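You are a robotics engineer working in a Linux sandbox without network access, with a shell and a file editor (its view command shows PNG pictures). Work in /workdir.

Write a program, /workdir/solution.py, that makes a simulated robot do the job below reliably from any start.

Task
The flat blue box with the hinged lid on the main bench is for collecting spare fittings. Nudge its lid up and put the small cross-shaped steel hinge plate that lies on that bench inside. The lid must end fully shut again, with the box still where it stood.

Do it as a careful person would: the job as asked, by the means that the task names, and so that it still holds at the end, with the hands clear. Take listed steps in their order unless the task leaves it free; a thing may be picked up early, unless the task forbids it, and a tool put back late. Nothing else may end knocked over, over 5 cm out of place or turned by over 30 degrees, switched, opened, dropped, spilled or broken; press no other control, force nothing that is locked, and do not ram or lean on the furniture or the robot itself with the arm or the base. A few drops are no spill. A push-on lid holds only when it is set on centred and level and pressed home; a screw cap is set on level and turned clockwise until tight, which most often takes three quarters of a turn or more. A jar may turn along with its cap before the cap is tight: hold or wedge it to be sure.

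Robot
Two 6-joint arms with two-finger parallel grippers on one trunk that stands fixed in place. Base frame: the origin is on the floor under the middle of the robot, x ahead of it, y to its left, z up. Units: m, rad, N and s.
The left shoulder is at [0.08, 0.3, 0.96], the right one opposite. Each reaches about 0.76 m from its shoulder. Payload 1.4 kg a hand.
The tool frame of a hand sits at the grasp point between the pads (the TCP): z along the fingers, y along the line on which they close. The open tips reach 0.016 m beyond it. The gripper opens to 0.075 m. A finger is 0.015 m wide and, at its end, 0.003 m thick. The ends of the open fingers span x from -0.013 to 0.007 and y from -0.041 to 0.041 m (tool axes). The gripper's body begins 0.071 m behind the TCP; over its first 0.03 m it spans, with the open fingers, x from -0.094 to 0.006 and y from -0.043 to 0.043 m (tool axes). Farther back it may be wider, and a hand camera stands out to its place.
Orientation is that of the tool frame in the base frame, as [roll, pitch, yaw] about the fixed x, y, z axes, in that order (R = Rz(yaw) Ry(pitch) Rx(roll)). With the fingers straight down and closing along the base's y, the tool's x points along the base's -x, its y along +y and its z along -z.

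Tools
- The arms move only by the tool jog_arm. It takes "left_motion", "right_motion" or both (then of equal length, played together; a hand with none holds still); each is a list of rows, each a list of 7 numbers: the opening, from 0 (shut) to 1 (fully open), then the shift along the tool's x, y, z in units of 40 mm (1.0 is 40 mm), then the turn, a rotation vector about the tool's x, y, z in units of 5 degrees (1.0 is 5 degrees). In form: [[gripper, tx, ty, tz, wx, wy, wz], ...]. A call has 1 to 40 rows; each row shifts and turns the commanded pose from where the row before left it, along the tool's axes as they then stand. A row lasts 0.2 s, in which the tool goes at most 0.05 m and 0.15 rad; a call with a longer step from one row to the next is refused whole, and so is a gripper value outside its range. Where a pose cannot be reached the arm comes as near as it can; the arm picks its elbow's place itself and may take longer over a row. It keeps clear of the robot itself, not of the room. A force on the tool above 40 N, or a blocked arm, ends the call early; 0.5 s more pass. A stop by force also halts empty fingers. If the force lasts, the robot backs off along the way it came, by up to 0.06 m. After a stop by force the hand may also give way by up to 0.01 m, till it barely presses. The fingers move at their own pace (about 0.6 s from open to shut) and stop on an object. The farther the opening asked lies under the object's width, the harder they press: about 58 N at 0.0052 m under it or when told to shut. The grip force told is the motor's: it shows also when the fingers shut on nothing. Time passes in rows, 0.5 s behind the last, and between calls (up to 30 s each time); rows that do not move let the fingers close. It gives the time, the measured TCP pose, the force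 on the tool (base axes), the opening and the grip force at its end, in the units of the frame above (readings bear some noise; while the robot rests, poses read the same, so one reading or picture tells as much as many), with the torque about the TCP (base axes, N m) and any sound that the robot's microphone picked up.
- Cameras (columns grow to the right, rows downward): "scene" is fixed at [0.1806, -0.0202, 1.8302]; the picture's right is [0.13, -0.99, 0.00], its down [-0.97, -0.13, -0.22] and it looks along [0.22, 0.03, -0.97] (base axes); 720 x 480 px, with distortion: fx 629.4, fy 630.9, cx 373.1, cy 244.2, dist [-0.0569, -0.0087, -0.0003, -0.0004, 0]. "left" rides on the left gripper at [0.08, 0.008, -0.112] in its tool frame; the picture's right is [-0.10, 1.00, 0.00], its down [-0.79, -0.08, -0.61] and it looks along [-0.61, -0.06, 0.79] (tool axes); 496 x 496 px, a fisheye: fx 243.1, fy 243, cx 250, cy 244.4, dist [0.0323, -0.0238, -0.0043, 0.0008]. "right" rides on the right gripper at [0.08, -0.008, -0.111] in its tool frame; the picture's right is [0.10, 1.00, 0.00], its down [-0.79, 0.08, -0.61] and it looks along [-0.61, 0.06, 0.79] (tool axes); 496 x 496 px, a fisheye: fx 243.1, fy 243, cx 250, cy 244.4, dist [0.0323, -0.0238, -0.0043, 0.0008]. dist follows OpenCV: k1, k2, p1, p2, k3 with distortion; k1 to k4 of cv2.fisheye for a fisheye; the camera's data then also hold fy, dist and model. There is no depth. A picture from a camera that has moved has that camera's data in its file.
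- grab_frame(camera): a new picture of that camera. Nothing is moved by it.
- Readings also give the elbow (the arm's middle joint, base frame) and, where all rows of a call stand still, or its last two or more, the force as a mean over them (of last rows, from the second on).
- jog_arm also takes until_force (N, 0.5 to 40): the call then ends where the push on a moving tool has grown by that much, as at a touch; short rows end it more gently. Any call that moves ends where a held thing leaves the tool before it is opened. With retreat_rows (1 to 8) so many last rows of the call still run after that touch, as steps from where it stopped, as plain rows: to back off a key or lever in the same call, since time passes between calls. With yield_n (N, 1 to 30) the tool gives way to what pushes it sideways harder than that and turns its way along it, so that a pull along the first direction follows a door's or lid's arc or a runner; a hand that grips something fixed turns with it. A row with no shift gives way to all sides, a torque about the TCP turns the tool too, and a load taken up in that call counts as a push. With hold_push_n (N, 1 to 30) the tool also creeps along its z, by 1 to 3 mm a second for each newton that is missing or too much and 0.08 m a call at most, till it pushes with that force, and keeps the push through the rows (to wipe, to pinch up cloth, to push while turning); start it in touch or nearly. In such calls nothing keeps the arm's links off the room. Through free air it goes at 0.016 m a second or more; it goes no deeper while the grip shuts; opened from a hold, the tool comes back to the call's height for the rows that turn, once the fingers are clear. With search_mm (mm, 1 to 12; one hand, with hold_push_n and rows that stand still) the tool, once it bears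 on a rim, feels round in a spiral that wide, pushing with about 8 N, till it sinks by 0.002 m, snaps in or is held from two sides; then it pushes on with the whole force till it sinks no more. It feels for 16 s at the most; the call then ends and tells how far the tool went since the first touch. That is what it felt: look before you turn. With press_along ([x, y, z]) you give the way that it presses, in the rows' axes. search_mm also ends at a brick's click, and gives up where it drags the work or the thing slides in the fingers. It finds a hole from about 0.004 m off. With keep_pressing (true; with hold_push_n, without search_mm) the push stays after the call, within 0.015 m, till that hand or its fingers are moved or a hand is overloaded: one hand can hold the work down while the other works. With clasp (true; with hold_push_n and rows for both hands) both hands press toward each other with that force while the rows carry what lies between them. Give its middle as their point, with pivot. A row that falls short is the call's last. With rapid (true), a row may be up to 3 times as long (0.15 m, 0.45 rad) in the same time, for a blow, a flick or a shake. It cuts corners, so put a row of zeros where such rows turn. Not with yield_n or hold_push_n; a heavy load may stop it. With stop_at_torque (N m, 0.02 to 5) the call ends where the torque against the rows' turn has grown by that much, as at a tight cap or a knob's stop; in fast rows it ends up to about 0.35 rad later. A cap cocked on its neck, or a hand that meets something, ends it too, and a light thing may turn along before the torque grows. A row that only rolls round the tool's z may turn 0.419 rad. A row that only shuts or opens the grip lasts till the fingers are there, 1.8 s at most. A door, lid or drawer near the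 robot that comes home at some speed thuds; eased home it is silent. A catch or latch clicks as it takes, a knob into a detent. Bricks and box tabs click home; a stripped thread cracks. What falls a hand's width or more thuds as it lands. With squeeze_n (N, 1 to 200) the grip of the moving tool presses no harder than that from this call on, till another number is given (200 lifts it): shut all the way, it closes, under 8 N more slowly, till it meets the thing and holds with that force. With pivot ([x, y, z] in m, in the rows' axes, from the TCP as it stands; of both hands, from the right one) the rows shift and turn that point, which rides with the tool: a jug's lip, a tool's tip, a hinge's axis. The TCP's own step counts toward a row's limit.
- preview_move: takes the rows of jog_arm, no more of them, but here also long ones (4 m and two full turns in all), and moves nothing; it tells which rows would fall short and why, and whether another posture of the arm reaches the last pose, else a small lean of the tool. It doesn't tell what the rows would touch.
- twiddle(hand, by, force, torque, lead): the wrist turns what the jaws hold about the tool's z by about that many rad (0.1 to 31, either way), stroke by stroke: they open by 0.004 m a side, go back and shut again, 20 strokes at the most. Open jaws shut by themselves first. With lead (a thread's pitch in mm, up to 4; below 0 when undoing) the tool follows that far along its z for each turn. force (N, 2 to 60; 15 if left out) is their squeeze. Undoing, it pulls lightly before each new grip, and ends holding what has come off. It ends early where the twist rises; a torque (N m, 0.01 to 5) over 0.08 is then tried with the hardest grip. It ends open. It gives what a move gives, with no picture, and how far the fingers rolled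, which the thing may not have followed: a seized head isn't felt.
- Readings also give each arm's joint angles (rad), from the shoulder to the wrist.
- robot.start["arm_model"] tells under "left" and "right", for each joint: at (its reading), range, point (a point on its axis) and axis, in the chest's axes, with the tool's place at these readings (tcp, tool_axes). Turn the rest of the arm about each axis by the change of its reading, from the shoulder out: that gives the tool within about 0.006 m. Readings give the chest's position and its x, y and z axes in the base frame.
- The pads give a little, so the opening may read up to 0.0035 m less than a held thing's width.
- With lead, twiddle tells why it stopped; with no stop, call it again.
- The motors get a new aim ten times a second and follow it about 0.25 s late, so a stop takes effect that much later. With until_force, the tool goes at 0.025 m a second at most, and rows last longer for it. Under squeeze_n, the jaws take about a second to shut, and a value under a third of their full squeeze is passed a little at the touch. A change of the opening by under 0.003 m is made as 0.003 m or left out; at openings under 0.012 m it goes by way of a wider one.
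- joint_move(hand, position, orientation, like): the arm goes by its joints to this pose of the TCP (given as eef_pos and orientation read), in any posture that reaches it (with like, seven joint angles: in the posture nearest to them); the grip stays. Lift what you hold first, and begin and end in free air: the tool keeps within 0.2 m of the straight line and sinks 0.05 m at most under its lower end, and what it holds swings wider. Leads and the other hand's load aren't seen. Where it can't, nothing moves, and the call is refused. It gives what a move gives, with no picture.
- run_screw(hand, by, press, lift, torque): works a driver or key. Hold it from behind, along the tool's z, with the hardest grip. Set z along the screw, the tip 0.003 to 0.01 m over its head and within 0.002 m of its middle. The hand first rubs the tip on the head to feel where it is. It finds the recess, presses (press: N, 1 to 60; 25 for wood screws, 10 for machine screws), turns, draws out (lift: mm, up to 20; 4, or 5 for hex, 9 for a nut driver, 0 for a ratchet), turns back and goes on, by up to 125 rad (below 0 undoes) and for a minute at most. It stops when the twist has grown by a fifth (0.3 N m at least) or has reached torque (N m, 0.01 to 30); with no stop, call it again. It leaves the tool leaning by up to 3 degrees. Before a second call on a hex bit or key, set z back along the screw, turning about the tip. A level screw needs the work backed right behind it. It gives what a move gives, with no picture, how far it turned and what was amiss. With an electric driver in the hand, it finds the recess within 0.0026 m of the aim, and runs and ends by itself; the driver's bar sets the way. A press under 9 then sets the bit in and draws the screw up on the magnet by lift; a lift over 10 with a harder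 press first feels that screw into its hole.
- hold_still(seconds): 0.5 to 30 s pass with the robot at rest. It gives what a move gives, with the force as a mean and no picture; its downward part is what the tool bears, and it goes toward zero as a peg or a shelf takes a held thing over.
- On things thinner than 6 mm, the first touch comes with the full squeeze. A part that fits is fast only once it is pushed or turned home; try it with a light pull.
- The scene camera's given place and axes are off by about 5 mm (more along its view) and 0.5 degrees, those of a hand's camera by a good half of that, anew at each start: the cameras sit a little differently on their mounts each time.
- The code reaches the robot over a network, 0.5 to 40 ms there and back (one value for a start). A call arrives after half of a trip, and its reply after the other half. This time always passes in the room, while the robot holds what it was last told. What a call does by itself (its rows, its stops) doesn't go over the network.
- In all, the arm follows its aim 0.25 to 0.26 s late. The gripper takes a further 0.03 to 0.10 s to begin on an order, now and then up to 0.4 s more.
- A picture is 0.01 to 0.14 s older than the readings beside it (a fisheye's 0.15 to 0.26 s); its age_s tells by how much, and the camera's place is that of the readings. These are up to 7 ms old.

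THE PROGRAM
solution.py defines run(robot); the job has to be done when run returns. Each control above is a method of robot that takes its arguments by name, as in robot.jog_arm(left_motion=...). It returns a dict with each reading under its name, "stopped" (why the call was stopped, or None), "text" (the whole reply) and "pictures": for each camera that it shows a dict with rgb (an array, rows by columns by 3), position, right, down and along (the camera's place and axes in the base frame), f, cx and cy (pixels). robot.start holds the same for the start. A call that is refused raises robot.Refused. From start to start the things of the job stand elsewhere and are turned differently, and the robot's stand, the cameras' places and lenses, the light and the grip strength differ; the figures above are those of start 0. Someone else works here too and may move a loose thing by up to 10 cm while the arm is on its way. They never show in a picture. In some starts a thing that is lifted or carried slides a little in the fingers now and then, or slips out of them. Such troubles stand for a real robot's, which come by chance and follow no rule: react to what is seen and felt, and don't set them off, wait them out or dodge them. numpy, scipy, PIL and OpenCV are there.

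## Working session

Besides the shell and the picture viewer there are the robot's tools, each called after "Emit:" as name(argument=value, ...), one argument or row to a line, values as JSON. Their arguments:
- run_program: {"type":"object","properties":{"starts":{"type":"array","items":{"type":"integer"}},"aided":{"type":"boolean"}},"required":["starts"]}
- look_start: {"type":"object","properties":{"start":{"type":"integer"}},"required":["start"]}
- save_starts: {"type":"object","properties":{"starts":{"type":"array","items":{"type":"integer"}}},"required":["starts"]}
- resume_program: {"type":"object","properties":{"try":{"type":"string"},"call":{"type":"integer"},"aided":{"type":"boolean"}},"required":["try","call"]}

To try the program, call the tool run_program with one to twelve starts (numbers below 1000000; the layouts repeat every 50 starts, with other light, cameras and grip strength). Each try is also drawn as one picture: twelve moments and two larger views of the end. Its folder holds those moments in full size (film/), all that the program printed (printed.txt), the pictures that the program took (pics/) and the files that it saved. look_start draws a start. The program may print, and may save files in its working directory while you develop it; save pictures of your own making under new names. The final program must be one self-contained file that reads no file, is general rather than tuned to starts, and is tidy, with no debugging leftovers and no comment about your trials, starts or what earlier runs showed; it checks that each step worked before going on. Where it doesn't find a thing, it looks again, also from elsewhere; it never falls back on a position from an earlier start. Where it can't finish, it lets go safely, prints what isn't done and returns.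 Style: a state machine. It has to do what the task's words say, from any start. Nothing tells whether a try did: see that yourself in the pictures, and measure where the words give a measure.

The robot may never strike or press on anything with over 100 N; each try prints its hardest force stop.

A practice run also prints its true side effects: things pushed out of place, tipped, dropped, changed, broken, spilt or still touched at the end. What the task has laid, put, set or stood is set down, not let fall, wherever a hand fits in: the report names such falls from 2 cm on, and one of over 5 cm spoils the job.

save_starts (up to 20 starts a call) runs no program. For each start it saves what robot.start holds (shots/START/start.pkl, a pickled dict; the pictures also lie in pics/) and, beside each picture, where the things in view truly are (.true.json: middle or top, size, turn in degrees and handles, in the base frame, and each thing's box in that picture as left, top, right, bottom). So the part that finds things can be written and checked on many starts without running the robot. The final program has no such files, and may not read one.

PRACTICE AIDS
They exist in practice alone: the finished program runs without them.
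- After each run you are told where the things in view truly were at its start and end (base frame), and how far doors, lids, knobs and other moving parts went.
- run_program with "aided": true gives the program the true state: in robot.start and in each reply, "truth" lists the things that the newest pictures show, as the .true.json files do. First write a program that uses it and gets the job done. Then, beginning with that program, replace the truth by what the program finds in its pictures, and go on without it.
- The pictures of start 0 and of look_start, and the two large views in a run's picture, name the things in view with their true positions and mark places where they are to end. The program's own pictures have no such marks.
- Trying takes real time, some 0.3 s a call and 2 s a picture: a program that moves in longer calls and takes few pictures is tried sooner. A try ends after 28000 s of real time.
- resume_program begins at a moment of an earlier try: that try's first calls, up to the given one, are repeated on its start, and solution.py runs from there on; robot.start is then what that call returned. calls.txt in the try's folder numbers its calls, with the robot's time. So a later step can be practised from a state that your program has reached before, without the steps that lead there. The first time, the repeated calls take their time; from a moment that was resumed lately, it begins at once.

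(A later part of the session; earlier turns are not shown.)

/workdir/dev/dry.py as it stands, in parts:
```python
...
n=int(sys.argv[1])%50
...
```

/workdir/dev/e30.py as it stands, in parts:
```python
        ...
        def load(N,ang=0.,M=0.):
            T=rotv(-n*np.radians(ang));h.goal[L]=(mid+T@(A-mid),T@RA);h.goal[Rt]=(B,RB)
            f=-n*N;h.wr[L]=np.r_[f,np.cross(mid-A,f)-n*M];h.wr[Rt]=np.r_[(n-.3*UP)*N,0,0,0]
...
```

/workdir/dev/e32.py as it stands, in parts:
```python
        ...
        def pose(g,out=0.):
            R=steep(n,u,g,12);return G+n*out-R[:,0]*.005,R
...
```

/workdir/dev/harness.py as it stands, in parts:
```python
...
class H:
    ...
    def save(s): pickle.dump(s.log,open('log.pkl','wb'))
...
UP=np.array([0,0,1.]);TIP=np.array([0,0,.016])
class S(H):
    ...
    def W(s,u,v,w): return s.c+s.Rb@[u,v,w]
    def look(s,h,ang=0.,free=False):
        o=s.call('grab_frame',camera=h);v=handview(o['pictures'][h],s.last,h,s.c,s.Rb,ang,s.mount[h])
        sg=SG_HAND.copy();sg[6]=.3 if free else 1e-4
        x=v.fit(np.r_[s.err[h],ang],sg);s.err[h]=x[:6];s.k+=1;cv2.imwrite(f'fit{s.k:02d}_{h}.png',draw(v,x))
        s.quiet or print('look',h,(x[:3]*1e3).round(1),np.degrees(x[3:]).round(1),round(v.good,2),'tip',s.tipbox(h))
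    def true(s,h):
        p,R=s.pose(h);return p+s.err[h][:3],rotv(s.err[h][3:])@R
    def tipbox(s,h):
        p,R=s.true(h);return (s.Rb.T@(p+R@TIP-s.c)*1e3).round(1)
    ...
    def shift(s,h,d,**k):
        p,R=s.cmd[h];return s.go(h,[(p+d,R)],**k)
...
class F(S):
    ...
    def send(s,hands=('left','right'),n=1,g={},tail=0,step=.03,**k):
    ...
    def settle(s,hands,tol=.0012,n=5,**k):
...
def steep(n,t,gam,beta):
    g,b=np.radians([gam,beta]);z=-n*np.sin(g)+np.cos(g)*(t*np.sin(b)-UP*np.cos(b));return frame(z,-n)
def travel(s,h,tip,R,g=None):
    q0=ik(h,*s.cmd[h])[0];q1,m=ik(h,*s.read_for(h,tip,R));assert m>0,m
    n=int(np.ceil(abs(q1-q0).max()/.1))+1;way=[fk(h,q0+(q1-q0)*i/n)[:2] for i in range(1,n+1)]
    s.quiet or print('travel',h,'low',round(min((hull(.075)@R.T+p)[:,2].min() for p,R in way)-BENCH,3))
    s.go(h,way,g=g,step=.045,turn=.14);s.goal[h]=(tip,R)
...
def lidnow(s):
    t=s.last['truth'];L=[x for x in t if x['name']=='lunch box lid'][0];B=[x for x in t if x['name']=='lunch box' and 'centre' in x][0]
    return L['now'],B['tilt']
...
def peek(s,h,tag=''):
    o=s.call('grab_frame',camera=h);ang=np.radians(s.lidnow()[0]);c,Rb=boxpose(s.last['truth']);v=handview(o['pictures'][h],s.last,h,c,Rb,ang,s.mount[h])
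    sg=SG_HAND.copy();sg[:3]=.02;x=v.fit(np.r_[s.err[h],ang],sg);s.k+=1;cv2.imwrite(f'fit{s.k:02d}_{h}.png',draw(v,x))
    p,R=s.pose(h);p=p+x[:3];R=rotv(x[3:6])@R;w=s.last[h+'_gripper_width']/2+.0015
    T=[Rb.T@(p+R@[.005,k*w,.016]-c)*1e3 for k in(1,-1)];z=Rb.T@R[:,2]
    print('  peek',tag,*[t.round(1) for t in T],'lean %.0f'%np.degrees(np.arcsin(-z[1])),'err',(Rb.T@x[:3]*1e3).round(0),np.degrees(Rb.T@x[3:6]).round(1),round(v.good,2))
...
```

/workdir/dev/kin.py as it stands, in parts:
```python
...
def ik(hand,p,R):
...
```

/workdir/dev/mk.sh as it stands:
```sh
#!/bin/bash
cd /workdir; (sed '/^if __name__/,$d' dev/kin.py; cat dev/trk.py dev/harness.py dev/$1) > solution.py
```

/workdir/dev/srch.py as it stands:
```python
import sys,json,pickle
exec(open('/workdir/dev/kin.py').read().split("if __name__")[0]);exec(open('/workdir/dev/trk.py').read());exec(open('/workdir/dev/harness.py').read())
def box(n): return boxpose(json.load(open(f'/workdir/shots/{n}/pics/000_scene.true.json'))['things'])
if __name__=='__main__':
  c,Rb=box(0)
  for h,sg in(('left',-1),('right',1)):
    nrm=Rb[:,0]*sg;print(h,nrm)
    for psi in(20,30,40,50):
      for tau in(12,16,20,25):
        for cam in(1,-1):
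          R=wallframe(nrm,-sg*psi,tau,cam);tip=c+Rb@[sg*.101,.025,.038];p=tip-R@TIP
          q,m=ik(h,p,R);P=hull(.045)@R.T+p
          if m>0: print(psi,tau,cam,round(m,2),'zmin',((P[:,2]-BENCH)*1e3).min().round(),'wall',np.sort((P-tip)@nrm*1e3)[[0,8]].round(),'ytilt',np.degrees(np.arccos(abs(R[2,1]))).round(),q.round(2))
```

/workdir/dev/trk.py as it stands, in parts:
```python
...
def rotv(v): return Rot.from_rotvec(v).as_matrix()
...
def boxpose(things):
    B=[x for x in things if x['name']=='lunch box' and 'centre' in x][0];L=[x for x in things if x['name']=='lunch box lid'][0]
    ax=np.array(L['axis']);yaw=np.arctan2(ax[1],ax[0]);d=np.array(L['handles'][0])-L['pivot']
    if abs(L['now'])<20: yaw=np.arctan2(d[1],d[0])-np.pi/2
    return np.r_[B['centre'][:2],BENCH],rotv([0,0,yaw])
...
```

View /workdir/dev/m0.png

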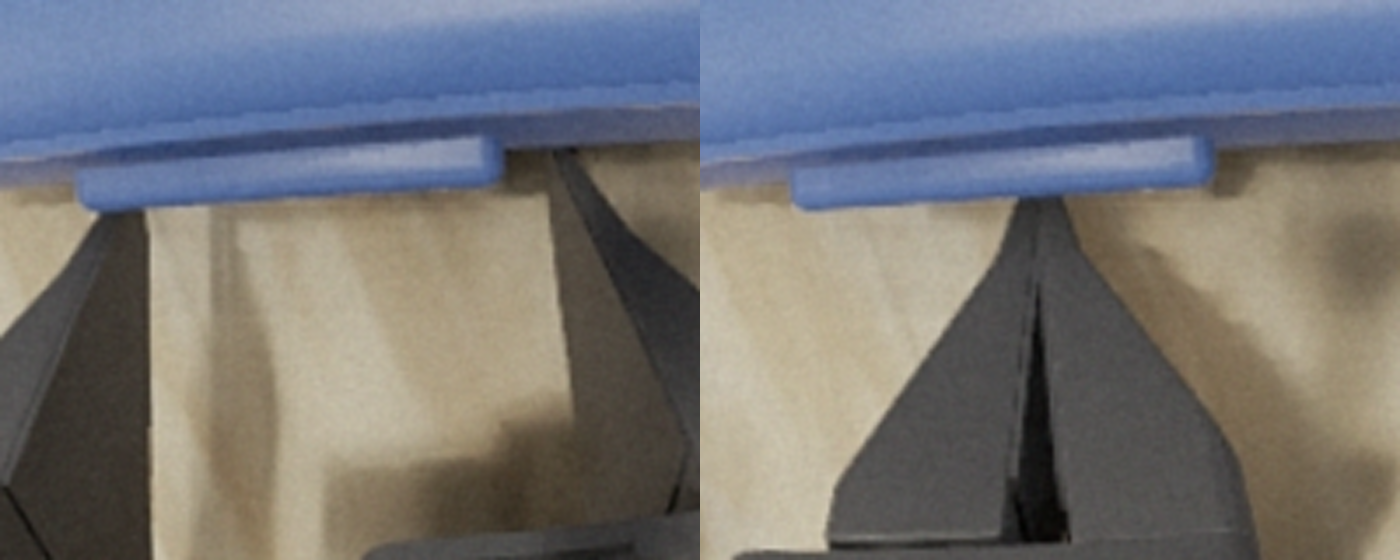

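```bash
cd /workdir/dev; cat > lg4.py <<'E'
from srch import *
log=pickle.load(open(f'../runs/{sys.argv[1]}/log.pkl','rb'));c,Rb=boxpose(log[0][2]['truth']);f=lambda v:' '.join('%6.1f'%x for x in v)
for i in range(int(sys.argv[2]),min(len(log),int(sys.argv[3])+1)):
    name,a,o=log[i]
    if name=='grab_frame': continue
    L=[x for x in o['truth'] if x['name']=='lunch box lid'][0];T={}
    for h in('left','right'):
        R=Rot.from_euler('xyz',o[h+'_orientation']).as_matrix();T[h]=Rb.T@(o[h+'_eef_pos']+R@(TIP+[.005,0,0])-c)*1e3
    print(i,'L',f(T['left']),'gap %.1f'%(T['left']-T['right'])[1],'F',f(Rb.T@o['left_ft_force']),'tab',(Rb.T@(L['handles'][0]-c)*1e3).round(),L['now'])
E
python lg4.py 051_start38 18 29; python lg4.py 052_start38 24 39
```

```text
18 L  -72.1   57.2   40.5 gap 138.0 F    1.2   20.4   -2.9 tab [-0. 72. 51.] -0.0
20 L  -72.4   57.3   41.2 gap 138.3 F   -1.0   17.2   -5.4 tab [-0. 72. 51.] -0.0
21 L  -72.9   57.2   42.1 gap 138.3 F    0.8   18.1   -7.5 tab [-0. 73. 51.] -0.0
22 L  -74.5   57.4   42.3 gap 138.5 F    2.1   18.9   -9.1 tab [-3. 73. 51.] -0.0
23 L  -72.1   57.8   52.1 gap 139.1 F    0.7   18.7   -8.5 tab [-3. 73. 51.] 0.1
24 L  -73.5   57.8   52.5 gap 139.1 F   -0.6   16.9   -9.0 tab [-3. 73. 51.] 0.1
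25 L  -74.1   57.6   53.9 gap 139.7 F    2.7   19.5   -9.7 tab [-3. 73. 52.] 0.1
26 L  -74.8   56.4   57.4 gap 140.5 F   -1.3   17.0  -10.3 tab [-2. 71. 56.] 0.1
27 L  -73.0   55.9   69.2 gap 142.7 F    2.4   19.4   -6.8 tab [-2. 70. 68.] 0.1
29 L  -71.2   56.0   69.2 gap 142.9 F   -0.6   18.6   -5.0 tab [-2. 70. 68.] 0.1
24 L  -59.7   53.8   59.0 gap 126.6 F    1.2   20.6    3.0 tab [ 0. 71. 51.] -0.0
26 L  -56.3   53.7   59.5 gap 127.2 F    3.5   19.6    3.2 tab [ 0. 71. 51.] -0.0
27 L  -55.8   53.9   56.2 gap 128.0 F    1.2   19.5    5.2 tab [ 0. 71. 51.] -0.0
28 L  -54.5   53.8   51.1 gap 128.2 F   -4.8   15.8    4.0 tab [-0. 70. 51.] -0.0
29 L  -52.6   53.6   49.7 gap 128.1 F   -1.1   18.3    7.1 tab [-0. 70. 51.] -0.0
30 L  -49.4   53.6   49.5 gap 128.0 F    0.1   18.2    8.2 tab [-0. 70. 51.] 0.0
31 L  -45.9   53.5   49.5 gap 128.0 F   -0.8   18.5    9.2 tab [-0. 70. 51.] 0.0
32 L  -44.3   53.2   48.8 gap 127.7 F    0.3   19.0   10.2 tab [-0. 70. 51.] 0.0
33 L  -44.4   53.0   48.3 gap 127.5 F   -2.1   20.1   11.4 tab [-0. 70. 51.] 0.0
34 L  -44.6   52.6   47.8 gap 127.2 F   -2.5   20.8   12.5 tab [-0. 69. 51.] 0.0
35 L  -44.7   52.5   47.4 gap 127.2 F   -2.5   22.0   14.0 tab [-0. 69. 51.] 0.1
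36 L  -44.6   52.2   47.0 gap 127.1 F   -3.6   21.8   14.7 tab [-0. 69. 51.] 0.1
37 L  -43.6   50.9   46.4 gap 127.0 F   -4.0   23.2   15.6 tab [ 1. 67. 51.] 0.1
38 L  -44.0   50.6   46.0 gap 126.6 F   -5.3   24.1   15.5 tab [ 1. 67. 51.] 0.1
39 L  -43.6   50.4   45.4 gap 126.8 F   -5.1   23.2   16.9 tab [ 3. 66. 51.] 0.1
```

```bash
cd /workdir/dev; cat > g9.py <<'E'
from srch import *
for s in range(50):
    c,Rb=box(s);u,n=Rb[:,0],Rb[:,1]
    if abs(n[0])<.85: continue
    o=[]
    for b in(15,30,45):
      ms=[]
      for hand,sg in(('left',1),('right',-1)):
        m=u*np.sign(u[1])*sg;A=c+n*.038+m*.105+UP*.044;t=n*np.sign(n[0]);R=steep(m,t,45,b)
        ms+=[ik(hand,A+d-R@TIP,R)[1] for d in(0,m*.02+UP*.05,-m*.11)]
      o.append(round(float(min(ms)),2))
    print(s,c[:2],round(np.degrees(np.arctan2(n[1],n[0]))),o)
E
python g9.py
```

```text
0 [ 0.491 -0.146] 9 [-0.32, -0.2, -0.06]
2 [ 0.583 -0.06 ] 10 [-0.39, -0.17, 0.05]
6 [ 0.466 -0.038] -4 [0.08, 0.12, 0.19]
7 [ 0.535 -0.075] -149 [-0.65, -0.5, -0.31]
9 [ 0.61  -0.032] 1 [-0.22, 0.08, 0.21]
13 [ 0.467 -0.135] 156 [-0.18, -0.1, 0.01]
14 [ 0.618 -0.047] -2 [-0.26, -0.05, 0.23]
15 [ 0.523 -0.235] 152 [-0.38, -0.16, 0.16]
17 [ 0.533 -0.053] -174 [-0.18, -0.09, 0.03]
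22 [ 0.536 -0.06 ] 173 [0.05, 0.1, 0.17]
23 [ 0.393 -0.054] 2 [-0.14, -0.06, 0.05]
24 [ 0.445 -0.125] -179 [-0.28, -0.18, -0.04]
25 [ 0.525 -0.138] 5 [-0.21, -0.11, 0.01]
33 [ 0.638 -0.001] 170 [-0.27, -0.05, 0.09]
34 [0.649 0.06 ] -175 [-0.13, 0.19, 0.24]
35 [ 0.562 -0.021] 162 [-0.26, -0.16, -0.03]
36 [ 0.488 -0.094] 168 [-0.01, 0.05, 0.13]
39 [ 0.574 -0.138] 155 [-0.43, -0.2, 0.04]
42 [ 0.492 -0.136] 5 [-0.23, -0.13, -0.01]
```

```bash
cd /workdir; cat > dev/e33.py <<'E'
def run(robot):
    h=F(robot);n=h.Rb[:,1];u=h.Rb[:,0];L,Rt='left','right';HS=(L,Rt)
    for a in HS:
        if h.mount[a] is None: h.mount[a]=np.zeros(3)
    try:
        for a in HS: h.shift(a,UP*.11)
        M={L:u*np.sign(u[1]),Rt:-u*np.sign(u[1])};t=n*np.sign(n[0]);P={}
        for a in HS:
            R=steep(M[a],t,GAM,BETA);A=h.W(0,.034,.054)+M[a]*.1045-R[:,0]*.005;P[a]=(A,R)
            h.travel(a,A+M[a]*.02+UP*.05,R,0);h.look(a);h.goal[a]=(A+M[a]*.02,R);h.settle([a],tol=.003);h.look(a)
        h.goal={a:(P[a][0]+M[a]*.004,P[a][1]) for a in HS};h.settle(HS)
        def load(N,D,dz):
            for a in HS: h.goal[a]=(P[a][0]-UP*dz,P[a][1]);h.wr[a]=np.r_[-M[a]*N-UP*D,0,0,0]
        def show(tag):
            c,Rb=boxpose(h.last['truth']);print(tag,len(h.log)-1,'lid',*h.lidnow(),(h.Rb.T@(c-h.c)*1e3).round()[:2],'%.0f'%np.degrees(np.arctan2(*(h.Rb.T@Rb[:,0])[1::-1])),*['| %.0f %.0f %.0f F %.0f %.0f %.0f lag %.0f'%(*h.tipbox(a),*(h.Rb.T@h.last[a+'_ft_force']),np.linalg.norm(h.cmd[a][0]-h.pose(a)[0])*1e3) for a in HS])
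        for N in(4,10): load(N,0,0);h.send(n=2)
        show('touch')
        for D,dz in((2,.005),(4,.010),(6,.012)): load(10,D,dz);h.send(n=2);show('down')
        h.peek(L);h.peek(Rt)
        for N in(13,16,19,22,25,28):
            load(N,3,.011);o=h.send(n=2);show('N%d'%N)
            if h.lidnow()[0]>1 or o['stopped']: break
        h.peek(L);h.peek(Rt)
        for k in(.7,.4,.1,0): load(N*k,3*k,.011);h.send(n=2)
        h.goal={a:(P[a][0]+M[a]*.03,P[a][1]) for a in HS};h.send(n=3);show('end')
    finally: h.save()
GAM,BETA=45,25
E
dev/mk.sh e33.py; python dev/dry.py 22 | cut -c1-120 | grep DRY; python dev/dry.py 6 | cut -c1-120 | grep DRY
```

```text
(no output)
```

Emit:
run_program(
  starts=[22],
  aided=true,
)

```text
start 22: the program ran to its end; ended at 36 s after 39 calls; force stops 0; side effects: lunch box was pushed out of place; picture: runs/054_start22/film.png
truly, at the start (base frame, m): hinge plate middle [0.598, 0.165, 0.884], turned 180.0 degrees; round knob middle [0.635, -0.258, 0.892], turned 90.0 degrees; lunch box middle [0.536, -0.06, 0.901], turned -97.0 degrees; lunch box lid middle [0.533, -0.06, 0.947], turned to -0.0 degrees (shut 0.0, open 105.0); freshly glued block middle [0.51, 0.69, 0.905], turned -88.0 degrees; filled trim board middle [0.8, -0.35, 0.889], turned -88.0 degrees; freshly glued block middle [0.57, 0.69, 0.905], turned -90.0 degrees; dark pine sample middle [0.675, 0.64, 0.89], turned -87.0 degrees; mitred return piece middle [0.77, -0.55, 0.889], turned -90.0 degrees; middle runner screw middle [0.84, 0.35, 0.91], slid to 0.0 (shut 0.0, open 0.014)
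truly, at the end (base frame, m): hinge plate middle [0.598, 0.165, 0.884], turned 180.0 degrees; lunch box lid middle [0.554, -0.092, 0.95], turned to 2.6 degrees (shut 0.0, open 105.0); lunch box middle [0.556, -0.092, 0.902], turned -65.0 degrees; round knob middle [0.635, -0.258, 0.892], turned 90.0 degrees; marked drawer front middle [0.84, -0.03, 0.901], turned -90.0 degrees; filled trim board middle [0.8, -0.35, 0.889], turned -88.0 degrees; right runner screw middle [0.84, 0.24, 0.896], slid to 0.014 (shut 0.0, open 0.014); middle runner screw middle [0.84, 0.35, 0.91], slid to 0.0 (shut 0.0, open 0.014)
truly, parts that move: lunch box lid turns from 0 (shut) to 105 (open) degrees: -0 at the start, -0 to 2.6 on the way, 2.6 at the end; middle runner screw slides from 0 (shut) to 14 (open) mm: 0 at the start, 0 to 0 on the way, 0 at the end; right runner screw slides from 0 (shut) to 14 (open) mm: 14 at the start, 14 to 14 on the way, 14 at the end
touch 22 lid -0.0 0 [-2. -0.] 0 | 101 36 60 F 10 1 0 lag 38 | -104 31 61 F -9 -1 2 lag 32
down 23 lid -0.0 0 [-1. -0.] 0 | 102 39 55 F 11 -3 3 lag 37 | -104 31 59 F -10 0 4 lag 31
down 24 lid -0.0 0 [-0.  1.] 1 | 105 44 25 F 9 2 2 lag 35 | -108 34 39 F -9 2 4 lag 30
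down 25 lid 0.0 0 [3. 3.] 3 | 105 50 13 F 8 2 4 lag 32 | -106 33 38 F -9 1 6 lag 35
  peek  [103.7  42.5  16.6] [103.5  39.7  17.6] lean 12 err [ 6. -4. -5.] [ 1.8 -0.6  0.4] 0.82
  peek  [-106.5   33.4   42.5] [-106.4   36.1   41.3] lean 20 err [-0.  4. -0.] [-4.3  2.1  2.3] 0.83
N13 28 lid 0.0 0 [3. 3.] 3 | 104 50 14 F 12 1 -1 lag 51 | -104 34 40 F -13 -3 1 lag 39
N16 29 lid 0.1 0 [3. 2.] 4 | 102 51 14 F 16 -4 -0 lag 63 | -104 34 40 F -13 5 2 lag 49
N19 30 lid 0.1 0 [4. 1.] 5 | 101 53 14 F 18 -1 0 lag 75 | -103 34 40 F -18 -1 2 lag 59
N22 31 lid 0.8 0 [5. 1.] 6 | 100 54 13 F 22 2 -0 lag 87 | -102 32 41 F -20 5 1 lag 70
N25 32 lid 2.6 0 [-29. -24.] 32 | 13 99 52 F 0 -4 -0 lag 6 | -34 81 64 F 1 -1 1 lag 3
  peek  [102.9  87.6  47.9] [101.   85.7  49.1] lean -22 err [  3.  -2. -13.] [-0.5 -2.2 -0.4] 0.86
  peek  [57.5 90.  69.6] [58.5 92.6 68.4] lean 31 err [8. 3. 1.] [-2.3  3.5  2.9] 1.0
end 39 lid 2.6 0 [-29. -24.] 32 | 138 36 44 F -2 5 -2 lag 11 | -139 30 48 F 1 -0 -3 lag 8
```

```bash
cd /workdir; cat > dev/e34.py <<'E'
def run(robot):
    h=F(robot);n=h.Rb[:,1];u=h.Rb[:,0];L,Rt='left','right';HS=(L,Rt)
    for a in HS:
        if h.mount[a] is None: h.mount[a]=np.zeros(3)
    try:
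        for a in HS: h.shift(a,UP*.11)
        M={L:u*np.sign(u[1]),Rt:-u*np.sign(u[1])};t=n*np.sign(n[0]);P={};C={};off={}
        for a in HS:
            R=steep(M[a],t,GAM,BETA);y=R[:,1]*np.sign(R[2,1])*SIDE;R=rotv(np.cross(y,M[a])*np.radians(STAND))@R;y=R[:,1]*np.sign(R[2,1])*SIDE
            C[a]=h.W(0,V,.050)+M[a]*.1045;A=C[a]-R[:,0]*.005+y*(GAP/2+.0015);P[a]=(A,R);off[a]=R.T@(C[a]-A)
            h.travel(a,A+M[a]*.02+UP*.05,R,GAP/.075);h.look(a);h.goal[a]=(A+M[a]*.02,R);h.settle([a],tol=.003);h.look(a)
        h.goal={a:(P[a][0]+M[a]*.003,P[a][1]) for a in HS};h.settle(HS);side={a:0. for a in HS};dn={a:0. for a in HS}
        def corner(a): p,R=h.true(a);return h.Rb.T@(p+R@(TIP+off[a])-h.c)
        def load(N):
            for a in HS:
                h.goal[a]=(P[a][0]+n*side[a]-UP*dn[a],P[a][1]);f=-M[a]*N-UP*.09*N;h.wr[a]=np.r_[f,np.cross(C[a]-P[a][0],f)]
        def steer():
            for a in HS: side[a]+=.8*(V-corner(a)[1])
        def show(tag):
            c,Rb=boxpose(h.last['truth']);print(tag,len(h.log)-1,'lid',*h.lidnow(),(h.Rb.T@(c-h.c)*1e3).round()[:2],'%.0f'%np.degrees(np.arctan2(*(h.Rb.T@Rb[:,0])[1::-1])),*['| %.0f %.0f %.0f F %.0f %.0f %.0f lag %.0f'%(*corner(a)*1e3,*(h.Rb.T@h.last[a+'_ft_force']),np.linalg.norm(h.cmd[a][0]-h.pose(a)[0])*1e3) for a in HS])
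        for N in(4,8,12):
            load(N);o=h.send(n=2);steer()
        show('touch')
        for k in range(4):
            for a in HS: dn[a]+=.007
            load(N);o=h.send(n=4);steer();show('down')
            if h.lidnow()[0]>1: break
        if PEEK: h.peek(L);h.peek(Rt)
        for N in(14,16,18,20,22,24,26,28):
            if h.lidnow()[0]>1 or o['stopped']: break
            load(N);o=h.send(n=2);steer();show('N%d'%N)
        if PEEK: h.peek(L);h.peek(Rt)
        for k in(.7,.4,.1,0):
            for a in HS: dn[a]=.006+(dn[a]-.006)*.6
            load(N*k);h.send(n=2)
        show('slack');h.goal={a:(P[a][0]+M[a]*.03,P[a][1]) for a in HS};h.send(n=3);show('end')
    finally: h.save()
GAM,BETA,GAP,SIDE,STAND,V,PEEK=45,25,.04,1,5,.032,True
E
dev/mk.sh e34.py; python dev/dry.py 22 | cut -c1-120 | grep DRY
```

```text
(no output)
```

Emit:
run_program(
  starts=[22],
  aided=true,
)

```text
start 22: the program ran to its end; ended at 33 s after 34 calls; force stops 0; side effects: none; picture: runs/055_start22/film.png
truly, at the start (base frame, m): hinge plate middle [0.598, 0.165, 0.884], turned 180.0 degrees; round knob middle [0.635, -0.258, 0.892], turned 90.0 degrees; lunch box middle [0.536, -0.06, 0.901], turned -97.0 degrees; lunch box lid middle [0.533, -0.06, 0.947], turned to -0.0 degrees (shut 0.0, open 105.0); freshly glued block middle [0.51, 0.69, 0.905], turned -88.0 degrees; filled trim board middle [0.8, -0.35, 0.889], turned -88.0 degrees; freshly glued block middle [0.57, 0.69, 0.905], turned -90.0 degrees; dark pine sample middle [0.675, 0.64, 0.89], turned -87.0 degrees; mitred return piece middle [0.77, -0.55, 0.889], turned -90.0 degrees; middle runner screw middle [0.84, 0.35, 0.91], slid to 0.0 (shut 0.0, open 0.014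)
truly, at the end (base frame, m): hinge plate middle [0.598, 0.165, 0.884], turned 180.0 degrees; lunch box lid middle [0.529, -0.061, 0.95], turned to 2.6 degrees (shut 0.0, open 105.0); lunch box middle [0.53, -0.062, 0.902], turned -97.0 degrees; round knob middle [0.635, -0.258, 0.892], turned 90.0 degrees; marked drawer front middle [0.84, -0.03, 0.901], turned -90.0 degrees; filled trim board middle [0.8, -0.35, 0.889], turned -88.0 degrees; middle runner screw middle [0.84, 0.35, 0.91], slid to 0.0 (shut 0.0, open 0.014); mitred return piece middle [0.77, -0.55, 0.889], turned -90.0 degrees
truly, parts that move: lunch box lid turns from 0 (shut) to 105 (open) degrees: -0 at the start, -0 to 3.8 on the way, 2.6 at the end; middle runner screw slides from 0 (shut) to 14 (open) mm: 0 at the start, 0 to 0 on the way, 0 at the end
touch 21 lid -0.0 0 [-2. -0.] 0 | 101 31 59 F 14 -5 1 lag 53 | -101 31 60 F -14 -5 1 lag 43
down 22 lid -0.0 0 [-2. -0.] 0 | 101 29 57 F 13 -4 3 lag 54 | -101 30 59 F -14 -2 4 lag 44
down 23 lid -0.0 0 [-2. -0.] 0 | 102 30 52 F 14 -3 2 lag 55 | -102 29 56 F -13 2 4 lag 45
down 24 lid -0.0 0 [-2. -0.] 0 | 102 30 49 F 14 -1 4 lag 56 | -103 30 50 F -14 0 5 lag 47
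down 25 lid 1.2 0 [-2. -0.] 0 | 102 30 47 F 12 -1 6 lag 56 | -103 31 42 F -14 0 5 lag 47
  peek  [107.1  28.   43.1] [111.2  -9.6  62.9] lean 23 err [ 9. -7. -5.] [ 2.3 -0.6  0.8] 0.88
  peek  [-109.9   -7.4   62.3] [-105.    29.6   41.6] lean 25 err [-2.  3. -2.] [-5.5  2.4  2. ] 0.8
  peek  [105.1  28.8  41. ] [109.3  -8.   62.2] lean 25 err [ 7. -5. -7.] [ 0.  -0.4  0.9] 0.87
  peek  [-114.1   -8.4   61.3] [-109.4   28.8   40.9] lean 24 err [-6.  2. -3.] [-5.3  1.7  2.6] 0.78
slack 33 lid 3.6 0 [-3.  5.] -0 | 103 34 49 F 1 -8 -1 lag 5 | -105 38 45 F -0 3 -1 lag 5
end 34 lid 2.6 0 [-3.  6.] 0 | 131 33 57 F -2 6 -2 lag 2 | -133 32 54 F 1 1 -0 lag 4
```

```bash
cd /workdir; python - <<'E'
s=open('dev/e34.py').read()
s=s.replace("""        show('touch')
        for k in range(4):
            for a in HS: dn[a]+=.007
            load(N);o=h.send(n=4);steer();show('down')
            if h.lidnow()[0]>1: break
""","""        tr={a:[] for a in HS}
        for k in range(7):
            for a in HS:
                tr[a].append('%.0f/%.0f'%(corner(a)[2]*1e3,h.last[a+'_ft_force'][2]))
            todo=[a for a in HS if h.last[a+'_ft_force'][2]<6.5 and corner(a)[2]>.03]
            if not todo or h.lidnow()[0]>1: break
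            for a in todo: dn[a]+=.007
            load(N);o=h.send(n=4);steer()
        print(*[' '.join(tr[a])+' |' for a in HS]);show('down')
""")
s=s.replace("load(N);o=h.send(n=2);steer();show('N%d'%N)","load(N);o=h.send(n=2);steer();last=N")
s=s.replace("        if PEEK: h.peek(L);h.peek(Rt)\n        for k in(.7","        if last>12: show('N%d'%last)\n        for k in(.7").replace("tr={a:[] for a in HS}","tr={a:[] for a in HS};last=12").replace("load(N*k)","load(last*k)").replace("show('slack');","").replace(";show('end')","").replace(".032,True",".032,False")
open('dev/e35.py','w').write(s)
E
dev/mk.sh e35.py; python dev/dry.py 22 | cut -c1-120 | grep -i -E "DRY|error"
```

```text
(no output)
```

Emit:
run_program(
  starts=[72,122,172,222,272,322,372,422],
  aided=true,
)

```text
start 72: the program ran to its end; ended at 40 s after 38 calls; force stops 0; side effects: none; picture: runs/056_start72/film.png
truly, at the start (base frame, m): hinge plate middle [0.598, 0.165, 0.884], turned 180.0 degrees; round knob middle [0.635, -0.258, 0.892], turned 90.0 degrees; lunch box middle [0.536, -0.06, 0.901], turned -97.0 degrees; lunch box lid middle [0.533, -0.06, 0.947], turned to -0.0 degrees (shut 0.0, open 105.0); filled trim board middle [0.8, -0.35, 0.889], turned -88.0 degrees; freshly glued block middle [0.51, 0.69, 0.905], turned -88.0 degrees; freshly glued block middle [0.57, 0.69, 0.905], turned -90.0 degrees; dark pine sample middle [0.675, 0.64, 0.89], turned -87.0 degrees; mitred return piece middle [0.77, -0.55, 0.889], turned -90.0 degrees
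truly, at the end (base frame, m): hinge plate middle [0.598, 0.165, 0.884], turned 180.0 degrees; lunch box lid middle [0.527, -0.06, 0.95], turned to 2.6 degrees (shut 0.0, open 105.0); lunch box middle [0.529, -0.06, 0.902], turned -98.0 degrees; round knob middle [0.635, -0.258, 0.892], turned 90.0 degrees; marked drawer front middle [0.84, -0.03, 0.901], turned -90.0 degrees; filled trim board middle [0.8, -0.35, 0.889], turned -88.0 degrees; middle runner screw middle [0.84, 0.35, 0.91], slid to 0.0 (shut 0.0, open 0.014); mitred return piece middle [0.77, -0.55, 0.889], turned -90.0 degrees
truly, parts that move: lunch box lid turns from 0 (shut) to 105 (open) degrees: -0 at the start, -0 to 3.7 on the way, 2.6 at the end; middle runner screw slides from 0 (shut) to 14 (open) mm: 0 at the start, 0 to 0 on the way, 0 at the end
60/3 59/3 57/4 52/6 44/4 44/6 43/7 | 51/2 48/4 44/3 42/6 41/6 41/8 41/7 |
down 27 lid 0.1 0 [-1. -0.] 1 | 103 26 43 F 13 -2 7 lag 63 | -104 28 41 F -14 -4 7 lag 59
N24 33 lid 2.9 0 [-1. -0.] 1 | 97 36 46 F 25 6 7 lag 102 | -100 33 43 F -25 -0 7 lag 88

start 122: the program ran to its end; ended at 35 s after 31 calls; force stops 0; side effects: none; picture: runs/056_start122/film.png
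truly, at the start (base frame, m): hinge plate middle [0.598, 0.165, 0.884], turned 180.0 degrees; round knob middle [0.635, -0.258, 0.892], turned 90.0 degrees; lunch box middle [0.536, -0.06, 0.901], turned -97.0 degrees; lunch box lid middle [0.533, -0.06, 0.947], turned to -0.0 degrees (shut 0.0, open 105.0); freshly glued block middle [0.51, 0.69, 0.905], turned -88.0 degrees; filled trim board middle [0.8, -0.35, 0.889], turned -88.0 degrees; freshly glued block middle [0.57, 0.69, 0.905], turned -90.0 degrees; dark pine sample middle [0.675, 0.64, 0.89], turned -87.0 degrees; mitred return piece middle [0.77, -0.55, 0.889], turned -90.0 degrees; middle runner screw middle [0.84, 0.35, 0.91], slid to 0.0 (shut 0.0, open 0.014); right runner screw middle [0.84, 0.24, 0.896], slid to 0.014 (shut 0.0, open 0.014)
truly, at the end (base frame, m): hinge plate middle [0.598, 0.165, 0.884], turned 180.0 degrees; lunch box lid middle [0.526, -0.058, 0.95], turned to 2.6 degrees (shut 0.0, open 105.0); lunch box middle [0.528, -0.059, 0.902], turned -99.0 degrees; round knob middle [0.635, -0.258, 0.892], turned 90.0 degrees; marked drawer front middle [0.84, -0.03, 0.901], turned -90.0 degrees; filled trim board middle [0.8, -0.35, 0.889], turned -88.0 degrees; right runner screw middle [0.84, 0.24, 0.896], slid to 0.014 (shut 0.0, open 0.014); middle runner screw middle [0.84, 0.35, 0.91], slid to 0.0 (shut 0.0, open 0.014); mitred return piece middle [0.77, -0.55, 0.889], turned -90.0 degrees
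truly, parts that move: lunch box lid turns from 0 (shut) to 105 (open) degrees: -0 at the start, -0 to 2.9 on the way, 2.6 at the end; middle runner screw slides from 0 (shut) to 14 (open) mm: 0 at the start, 0 to 0 on the way, 0 at the end; right runner screw slides from 0 (shut) to 14 (open) mm: 14 at the start, 14 to 14 on the way, 14 at the end
55/1 57/3 52/4 47/4 43/4 42/6 | 52/1 51/4 48/4 43/7 43/6 43/8 |
down 26 lid 1.1 0 [0. 0.] 0 | 102 32 42 F 15 -1 6 lag 57 | -103 29 43 F -17 -2 8 lag 53

start 172: the program ran to its end; ended at 40 s after 37 calls; force stops 0; side effects: none; picture: runs/056_start172/film.png
truly, at the start (base frame, m): hinge plate middle [0.598, 0.165, 0.884], turned 180.0 degrees; round knob middle [0.635, -0.258, 0.892], turned 90.0 degrees; lunch box middle [0.536, -0.06, 0.901], turned -97.0 degrees; lunch box lid middle [0.533, -0.06, 0.947], turned to -0.0 degrees (shut 0.0, open 105.0); filled trim board middle [0.8, -0.35, 0.889], turned -88.0 degrees; freshly glued block middle [0.51, 0.69, 0.905], turned -88.0 degrees; freshly glued block middle [0.57, 0.69, 0.905], turned -90.0 degrees; dark pine sample middle [0.675, 0.64, 0.89], turned -87.0 degrees; mitred return piece middle [0.77, -0.55, 0.889], turned -90.0 degrees
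truly, at the end (base frame, m): hinge plate middle [0.598, 0.165, 0.884], turned 180.0 degrees; lunch box lid middle [0.524, -0.059, 0.95], turned to 2.6 degrees (shut 0.0, open 105.0); lunch box middle [0.526, -0.059, 0.902], turned -96.0 degrees; round knob middle [0.635, -0.258, 0.892], turned 90.0 degrees; marked drawer front middle [0.84, -0.03, 0.901], turned -90.0 degrees; filled trim board middle [0.8, -0.35, 0.889], turned -88.0 degrees; middle runner screw middle [0.84, 0.35, 0.91], slid to 0.0 (shut 0.0, open 0.014); mitred return piece middle [0.77, -0.55, 0.889], turned -90.0 degrees
truly, parts that move: lunch box lid turns from 0 (shut) to 105 (open) degrees: -0 at the start, -0 to 4.4 on the way, 2.6 at the end; middle runner screw slides from 0 (shut) to 14 (open) mm: 0 at the start, 0 to 0 on the way, 0 at the end
61/2 59/4 56/3 53/6 45/3 43/5 43/6 | 50/2 52/4 46/4 41/6 41/7 41/7 41/5 |
down 28 lid 0.1 0 [-1. -0.] 0 | 103 26 43 F 13 -4 6 lag 67 | -105 30 41 F -15 -2 7 lag 58
N20 32 lid 2.8 0 [-1. -0.] 0 | 99 34 44 F 22 5 6 lag 91 | -102 35 42 F -21 2 6 lag 78

start 222: the program ran to its end; ended at 33 s after 30 calls; force stops 0; side effects: none; picture: runs/056_start222/film.png
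truly, at the start (base frame, m): hinge plate middle [0.598, 0.165, 0.884], turned 180.0 degrees; round knob middle [0.635, -0.258, 0.892], turned 90.0 degrees; lunch box middle [0.536, -0.06, 0.901], turned -97.0 degrees; lunch box lid middle [0.533, -0.06, 0.947], turned to -0.0 degrees (shut 0.0, open 105.0); freshly glued block middle [0.51, 0.69, 0.905], turned -88.0 degrees; filled trim board middle [0.8, -0.35, 0.889], turned -88.0 degrees; freshly glued block middle [0.57, 0.69, 0.905], turned -90.0 degrees; dark pine sample middle [0.675, 0.64, 0.89], turned -87.0 degrees; mitred return piece middle [0.77, -0.55, 0.889], turned -90.0 degrees; right runner screw middle [0.84, 0.24, 0.896], slid to 0.014 (shut 0.0, open 0.014)
truly, at the end (base frame, m): hinge plate middle [0.598, 0.165, 0.884], turned 180.0 degrees; lunch box lid middle [0.53, -0.062, 0.95], turned to 2.6 degrees (shut 0.0, open 105.0); lunch box middle [0.532, -0.062, 0.902], turned -97.0 degrees; round knob middle [0.635, -0.258, 0.892], turned 90.0 degrees; marked drawer front middle [0.84, -0.03, 0.901], turned -90.0 degrees; filled trim board middle [0.8, -0.35, 0.889], turned -88.0 degrees; right runner screw middle [0.84, 0.24, 0.896], slid to 0.014 (shut 0.0, open 0.014); middle runner screw middle [0.84, 0.35, 0.91], slid to 0.0 (shut 0.0, open 0.014); mitred return piece middle [0.77, -0.55, 0.889], turned -90.0 degrees
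truly, parts that move: lunch box lid turns from 0 (shut) to 105 (open) degrees: -0 at the start, -0 to 2.9 on the way, 2.6 at the end; right runner screw slides from 0 (shut) to 14 (open) mm: 14 at the start, 14 to 14 on the way, 14 at the end; middle runner screw slides from 0 (shut) to 14 (open) mm: 0 at the start, 0 to 0 on the way, 0 at the end
58/1 54/2 52/4 48/4 44/5 | 57/2 57/3 50/3 47/4 42/5 |
down 25 lid 1.2 0 [-2. -0.] 1 | 100 32 44 F 13 0 5 lag 55 | -104 32 42 F -14 0 5 lag 44

start 272: the program ran to its end; ended at 41 s after 38 calls; force stops 0; side effects: none; picture: runs/056_start272/film.png
truly, at the start (base frame, m): hinge plate middle [0.598, 0.165, 0.884], turned 180.0 degrees; round knob middle [0.635, -0.258, 0.892], turned 90.0 degrees; lunch box middle [0.536, -0.06, 0.901], turned -97.0 degrees; lunch box lid middle [0.533, -0.06, 0.947], turned to -0.0 degrees (shut 0.0, open 105.0); filled trim board middle [0.8, -0.35, 0.889], turned -88.0 degrees; freshly glued block middle [0.51, 0.69, 0.905], turned -88.0 degrees; freshly glued block middle [0.57, 0.69, 0.905], turned -90.0 degrees; dark pine sample middle [0.675, 0.64, 0.89], turned -87.0 degrees; mitred return piece middle [0.77, -0.55, 0.889], turned -90.0 degrees
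truly, at the end (base frame, m): hinge plate middle [0.598, 0.165, 0.884], turned 180.0 degrees; lunch box lid middle [0.529, -0.06, 0.95], turned to 2.6 degrees (shut 0.0, open 105.0); lunch box middle [0.53, -0.06, 0.902], turned -98.0 degrees; round knob middle [0.635, -0.258, 0.892], turned 90.0 degrees; marked drawer front middle [0.84, -0.03, 0.901], turned -90.0 degrees; filled trim board middle [0.8, -0.35, 0.889], turned -88.0 degrees; middle runner screw middle [0.84, 0.35, 0.91], slid to 0.0 (shut 0.0, open 0.014); mitred return piece middle [0.77, -0.55, 0.889], turned -90.0 degrees
truly, parts that move: lunch box lid turns from 0 (shut) to 105 (open) degrees: -0 at the start, -0 to 6.5 on the way, 2.6 at the end; middle runner screw slides from 0 (shut) to 14 (open) mm: 0 at the start, 0 to 0 on the way, 0 at the end
54/1 54/3 50/3 47/5 43/5 43/6 42/7 | 49/2 49/3 44/5 41/6 40/7 40/6 39/7 |
down 27 lid 0.1 0 [-1. -0.] 1 | 103 25 42 F 14 -3 7 lag 64 | -103 28 39 F -15 -4 7 lag 58
N24 33 lid 1.3 0 [-1. -0.] 1 | 97 35 44 F 26 4 7 lag 102 | -100 33 41 F -27 4 7 lag 89

start 322: the program ran to its end; ended at 45 s after 40 calls; force stops 0; side effects: none; picture: runs/056_start322/film.png
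truly, at the start (base frame, m): hinge plate middle [0.598, 0.165, 0.884], turned 180.0 degrees; round knob middle [0.635, -0.258, 0.892], turned 90.0 degrees; lunch box middle [0.536, -0.06, 0.901], turned -97.0 degrees; lunch box lid middle [0.533, -0.06, 0.947], turned to -0.0 degrees (shut 0.0, open 105.0); freshly glued block middle [0.51, 0.69, 0.905], turned -88.0 degrees; filled trim board middle [0.8, -0.35, 0.889], turned -88.0 degrees; freshly glued block middle [0.57, 0.69, 0.905], turned -90.0 degrees; dark pine sample middle [0.675, 0.64, 0.89], turned -87.0 degrees; mitred return piece middle [0.77, -0.55, 0.889], turned -90.0 degrees
truly, at the end (base frame, m): hinge plate middle [0.598, 0.165, 0.884], turned 180.0 degrees; lunch box lid middle [0.523, -0.06, 0.95], turned to 2.6 degrees (shut 0.0, open 105.0); lunch box middle [0.525, -0.06, 0.902], turned -98.0 degrees; round knob middle [0.635, -0.258, 0.892], turned 90.0 degrees; marked drawer front middle [0.84, -0.03, 0.901], turned -90.0 degrees; filled trim board middle [0.8, -0.35, 0.889], turned -88.0 degrees; middle runner screw middle [0.84, 0.35, 0.91], slid to 0.0 (shut 0.0, open 0.014); mitred return piece middle [0.77, -0.55, 0.889], turned -90.0 degrees
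truly, parts that move: lunch box lid turns from 0 (shut) to 105 (open) degrees: -0 at the start, -0 to 6 on the way, 2.6 at the end; middle runner screw slides from 0 (shut) to 14 (open) mm: 0 at the start, 0 to 0 on the way, 0 at the end
58/2 58/2 54/5 51/4 44/5 43/5 43/7 | 56/-0 57/4 52/5 47/5 42/5 41/7 41/6 |
down 28 lid 0.1 0 [-1. -0.] 0 | 103 28 43 F 15 -6 6 lag 63 | -104 28 41 F -14 -4 6 lag 58
N26 35 lid 1.2 0 [-1. -0.] 0 | 97 33 45 F 28 5 7 lag 111 | -99 31 42 F -29 3 8 lag 94

start 372: the program ran to its end; ended at 43 s after 40 calls; force stops 0; side effects: none; picture: runs/056_start372/film.png
truly, at the start (base frame, m): hinge plate middle [0.598, 0.165, 0.884], turned 180.0 degrees; round knob middle [0.635, -0.258, 0.892], turned 90.0 degrees; lunch box middle [0.536, -0.06, 0.901], turned -97.0 degrees; lunch box lid middle [0.533, -0.06, 0.947], turned to -0.0 degrees (shut 0.0, open 105.0); filled trim board middle [0.8, -0.35, 0.889], turned -88.0 degrees; freshly glued block middle [0.51, 0.69, 0.905], turned -88.0 degrees; freshly glued block middle [0.57, 0.69, 0.905], turned -90.0 degrees; dark pine sample middle [0.675, 0.64, 0.89], turned -87.0 degrees; mitred return piece middle [0.77, -0.55, 0.889], turned -90.0 degrees; right runner screw middle [0.84, 0.24, 0.896], slid to 0.014 (shut 0.0, open 0.014)
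truly, at the end (base frame, m): hinge plate middle [0.598, 0.165, 0.884], turned 180.0 degrees; lunch box lid middle [0.522, -0.06, 0.95], turned to 2.6 degrees (shut 0.0, open 105.0); lunch box middle [0.524, -0.06, 0.902], turned -97.0 degrees; round knob middle [0.635, -0.258, 0.892], turned 90.0 degrees; marked drawer front middle [0.84, -0.03, 0.901], turned -90.0 degrees; filled trim board middle [0.8, -0.35, 0.889], turned -88.0 degrees; right runner screw middle [0.84, 0.24, 0.896], slid to 0.014 (shut 0.0, open 0.014); middle runner screw middle [0.84, 0.35, 0.91], slid to 0.0 (shut 0.0, open 0.014); mitred return piece middle [0.77, -0.55, 0.889], turned -90.0 degrees
truly, parts that move: lunch box lid turns from 0 (shut) to 105 (open) degrees: -0 at the start, -0 to 6.3 on the way, 2.6 at the end; right runner screw slides from 0 (shut) to 14 (open) mm: 14 at the start, 14 to 14 on the way, 14 at the end; middle runner screw slides from 0 (shut) to 14 (open) mm: 0 at the start, 0 to 0 on the way, 0 at the end
62/1 59/3 57/3 54/4 50/4 43/5 43/6 | 58/2 54/3 49/3 46/5 39/4 39/5 39/7 |
down 28 lid 0.1 0 [-2. -0.] 1 | 102 27 42 F 15 -1 7 lag 64 | -105 31 39 F -14 -3 6 lag 58
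N26 35 lid 3.0 0 [-2. -0.] 1 | 96 35 45 F 27 4 6 lag 111 | -99 33 41 F -30 2 7 lag 95

start 422: the program ran to its end; ended at 40 s after 36 calls; force stops 0; side effects: none; picture: runs/056_start422/film.png
truly, at the start (base frame, m): hinge plate middle [0.598, 0.165, 0.884], turned 180.0 degrees; round knob middle [0.635, -0.258, 0.892], turned 90.0 degrees; lunch box middle [0.536, -0.06, 0.901], turned -97.0 degrees; lunch box lid middle [0.533, -0.06, 0.947], turned to -0.0 degrees (shut 0.0, open 105.0); freshly glued block middle [0.51, 0.69, 0.905], turned -88.0 degrees; filled trim board middle [0.8, -0.35, 0.889], turned -88.0 degrees; freshly glued block middle [0.57, 0.69, 0.905], turned -90.0 degrees; dark pine sample middle [0.675, 0.64, 0.89], turned -87.0 degrees; middle runner screw middle [0.84, 0.35, 0.91], slid to 0.0 (shut 0.0, open 0.014); right runner screw middle [0.84, 0.24, 0.896], slid to 0.014 (shut 0.0, open 0.014); mitred return piece middle [0.77, -0.55, 0.889], turned -90.0 degrees
truly, at the end (base frame, m): hinge plate middle [0.598, 0.165, 0.884], turned 180.0 degrees; lunch box lid middle [0.522, -0.059, 0.95], turned to 2.6 degrees (shut 0.0, open 105.0); lunch box middle [0.523, -0.059, 0.902], turned -98.0 degrees; round knob middle [0.635, -0.258, 0.892], turned 90.0 degrees; marked drawer front middle [0.84, -0.03, 0.901], turned -90.0 degrees; filled trim board middle [0.8, -0.35, 0.889], turned -88.0 degrees; right runner screw middle [0.84, 0.24, 0.896], slid to 0.014 (shut 0.0, open 0.014); middle runner screw middle [0.84, 0.35, 0.91], slid to 0.0 (shut 0.0, open 0.014); mitred return piece middle [0.77, -0.55, 0.889], turned -90.0 degrees
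truly, parts that move: lunch box lid turns from 0 (shut) to 105 (open) degrees: -0 at the start, -0 to 3.5 on the way, 2.6 at the end; middle runner screw slides from 0 (shut) to 14 (open) mm: 0 at the start, 0 to 0 on the way, 0 at the end; right runner screw slides from 0 (shut) to 14 (open) mm: 14 at the start, 14 to 14 on the way, 14 at the end
53/2 49/2 47/4 46/6 43/7 43/4 43/6 | 56/0 58/3 55/5 48/5 42/5 41/6 40/6 |
down 29 lid 0.1 0 [-1. -0.] 0 | 103 29 42 F 13 -2 9 lag 68 | -104 29 40 F -16 -4 7 lag 59
N16 31 lid 2.9 0 [-1. -0.] 0 | 100 35 44 F 18 -3 7 lag 78 | -102 35 42 F -17 0 6 lag 67
```

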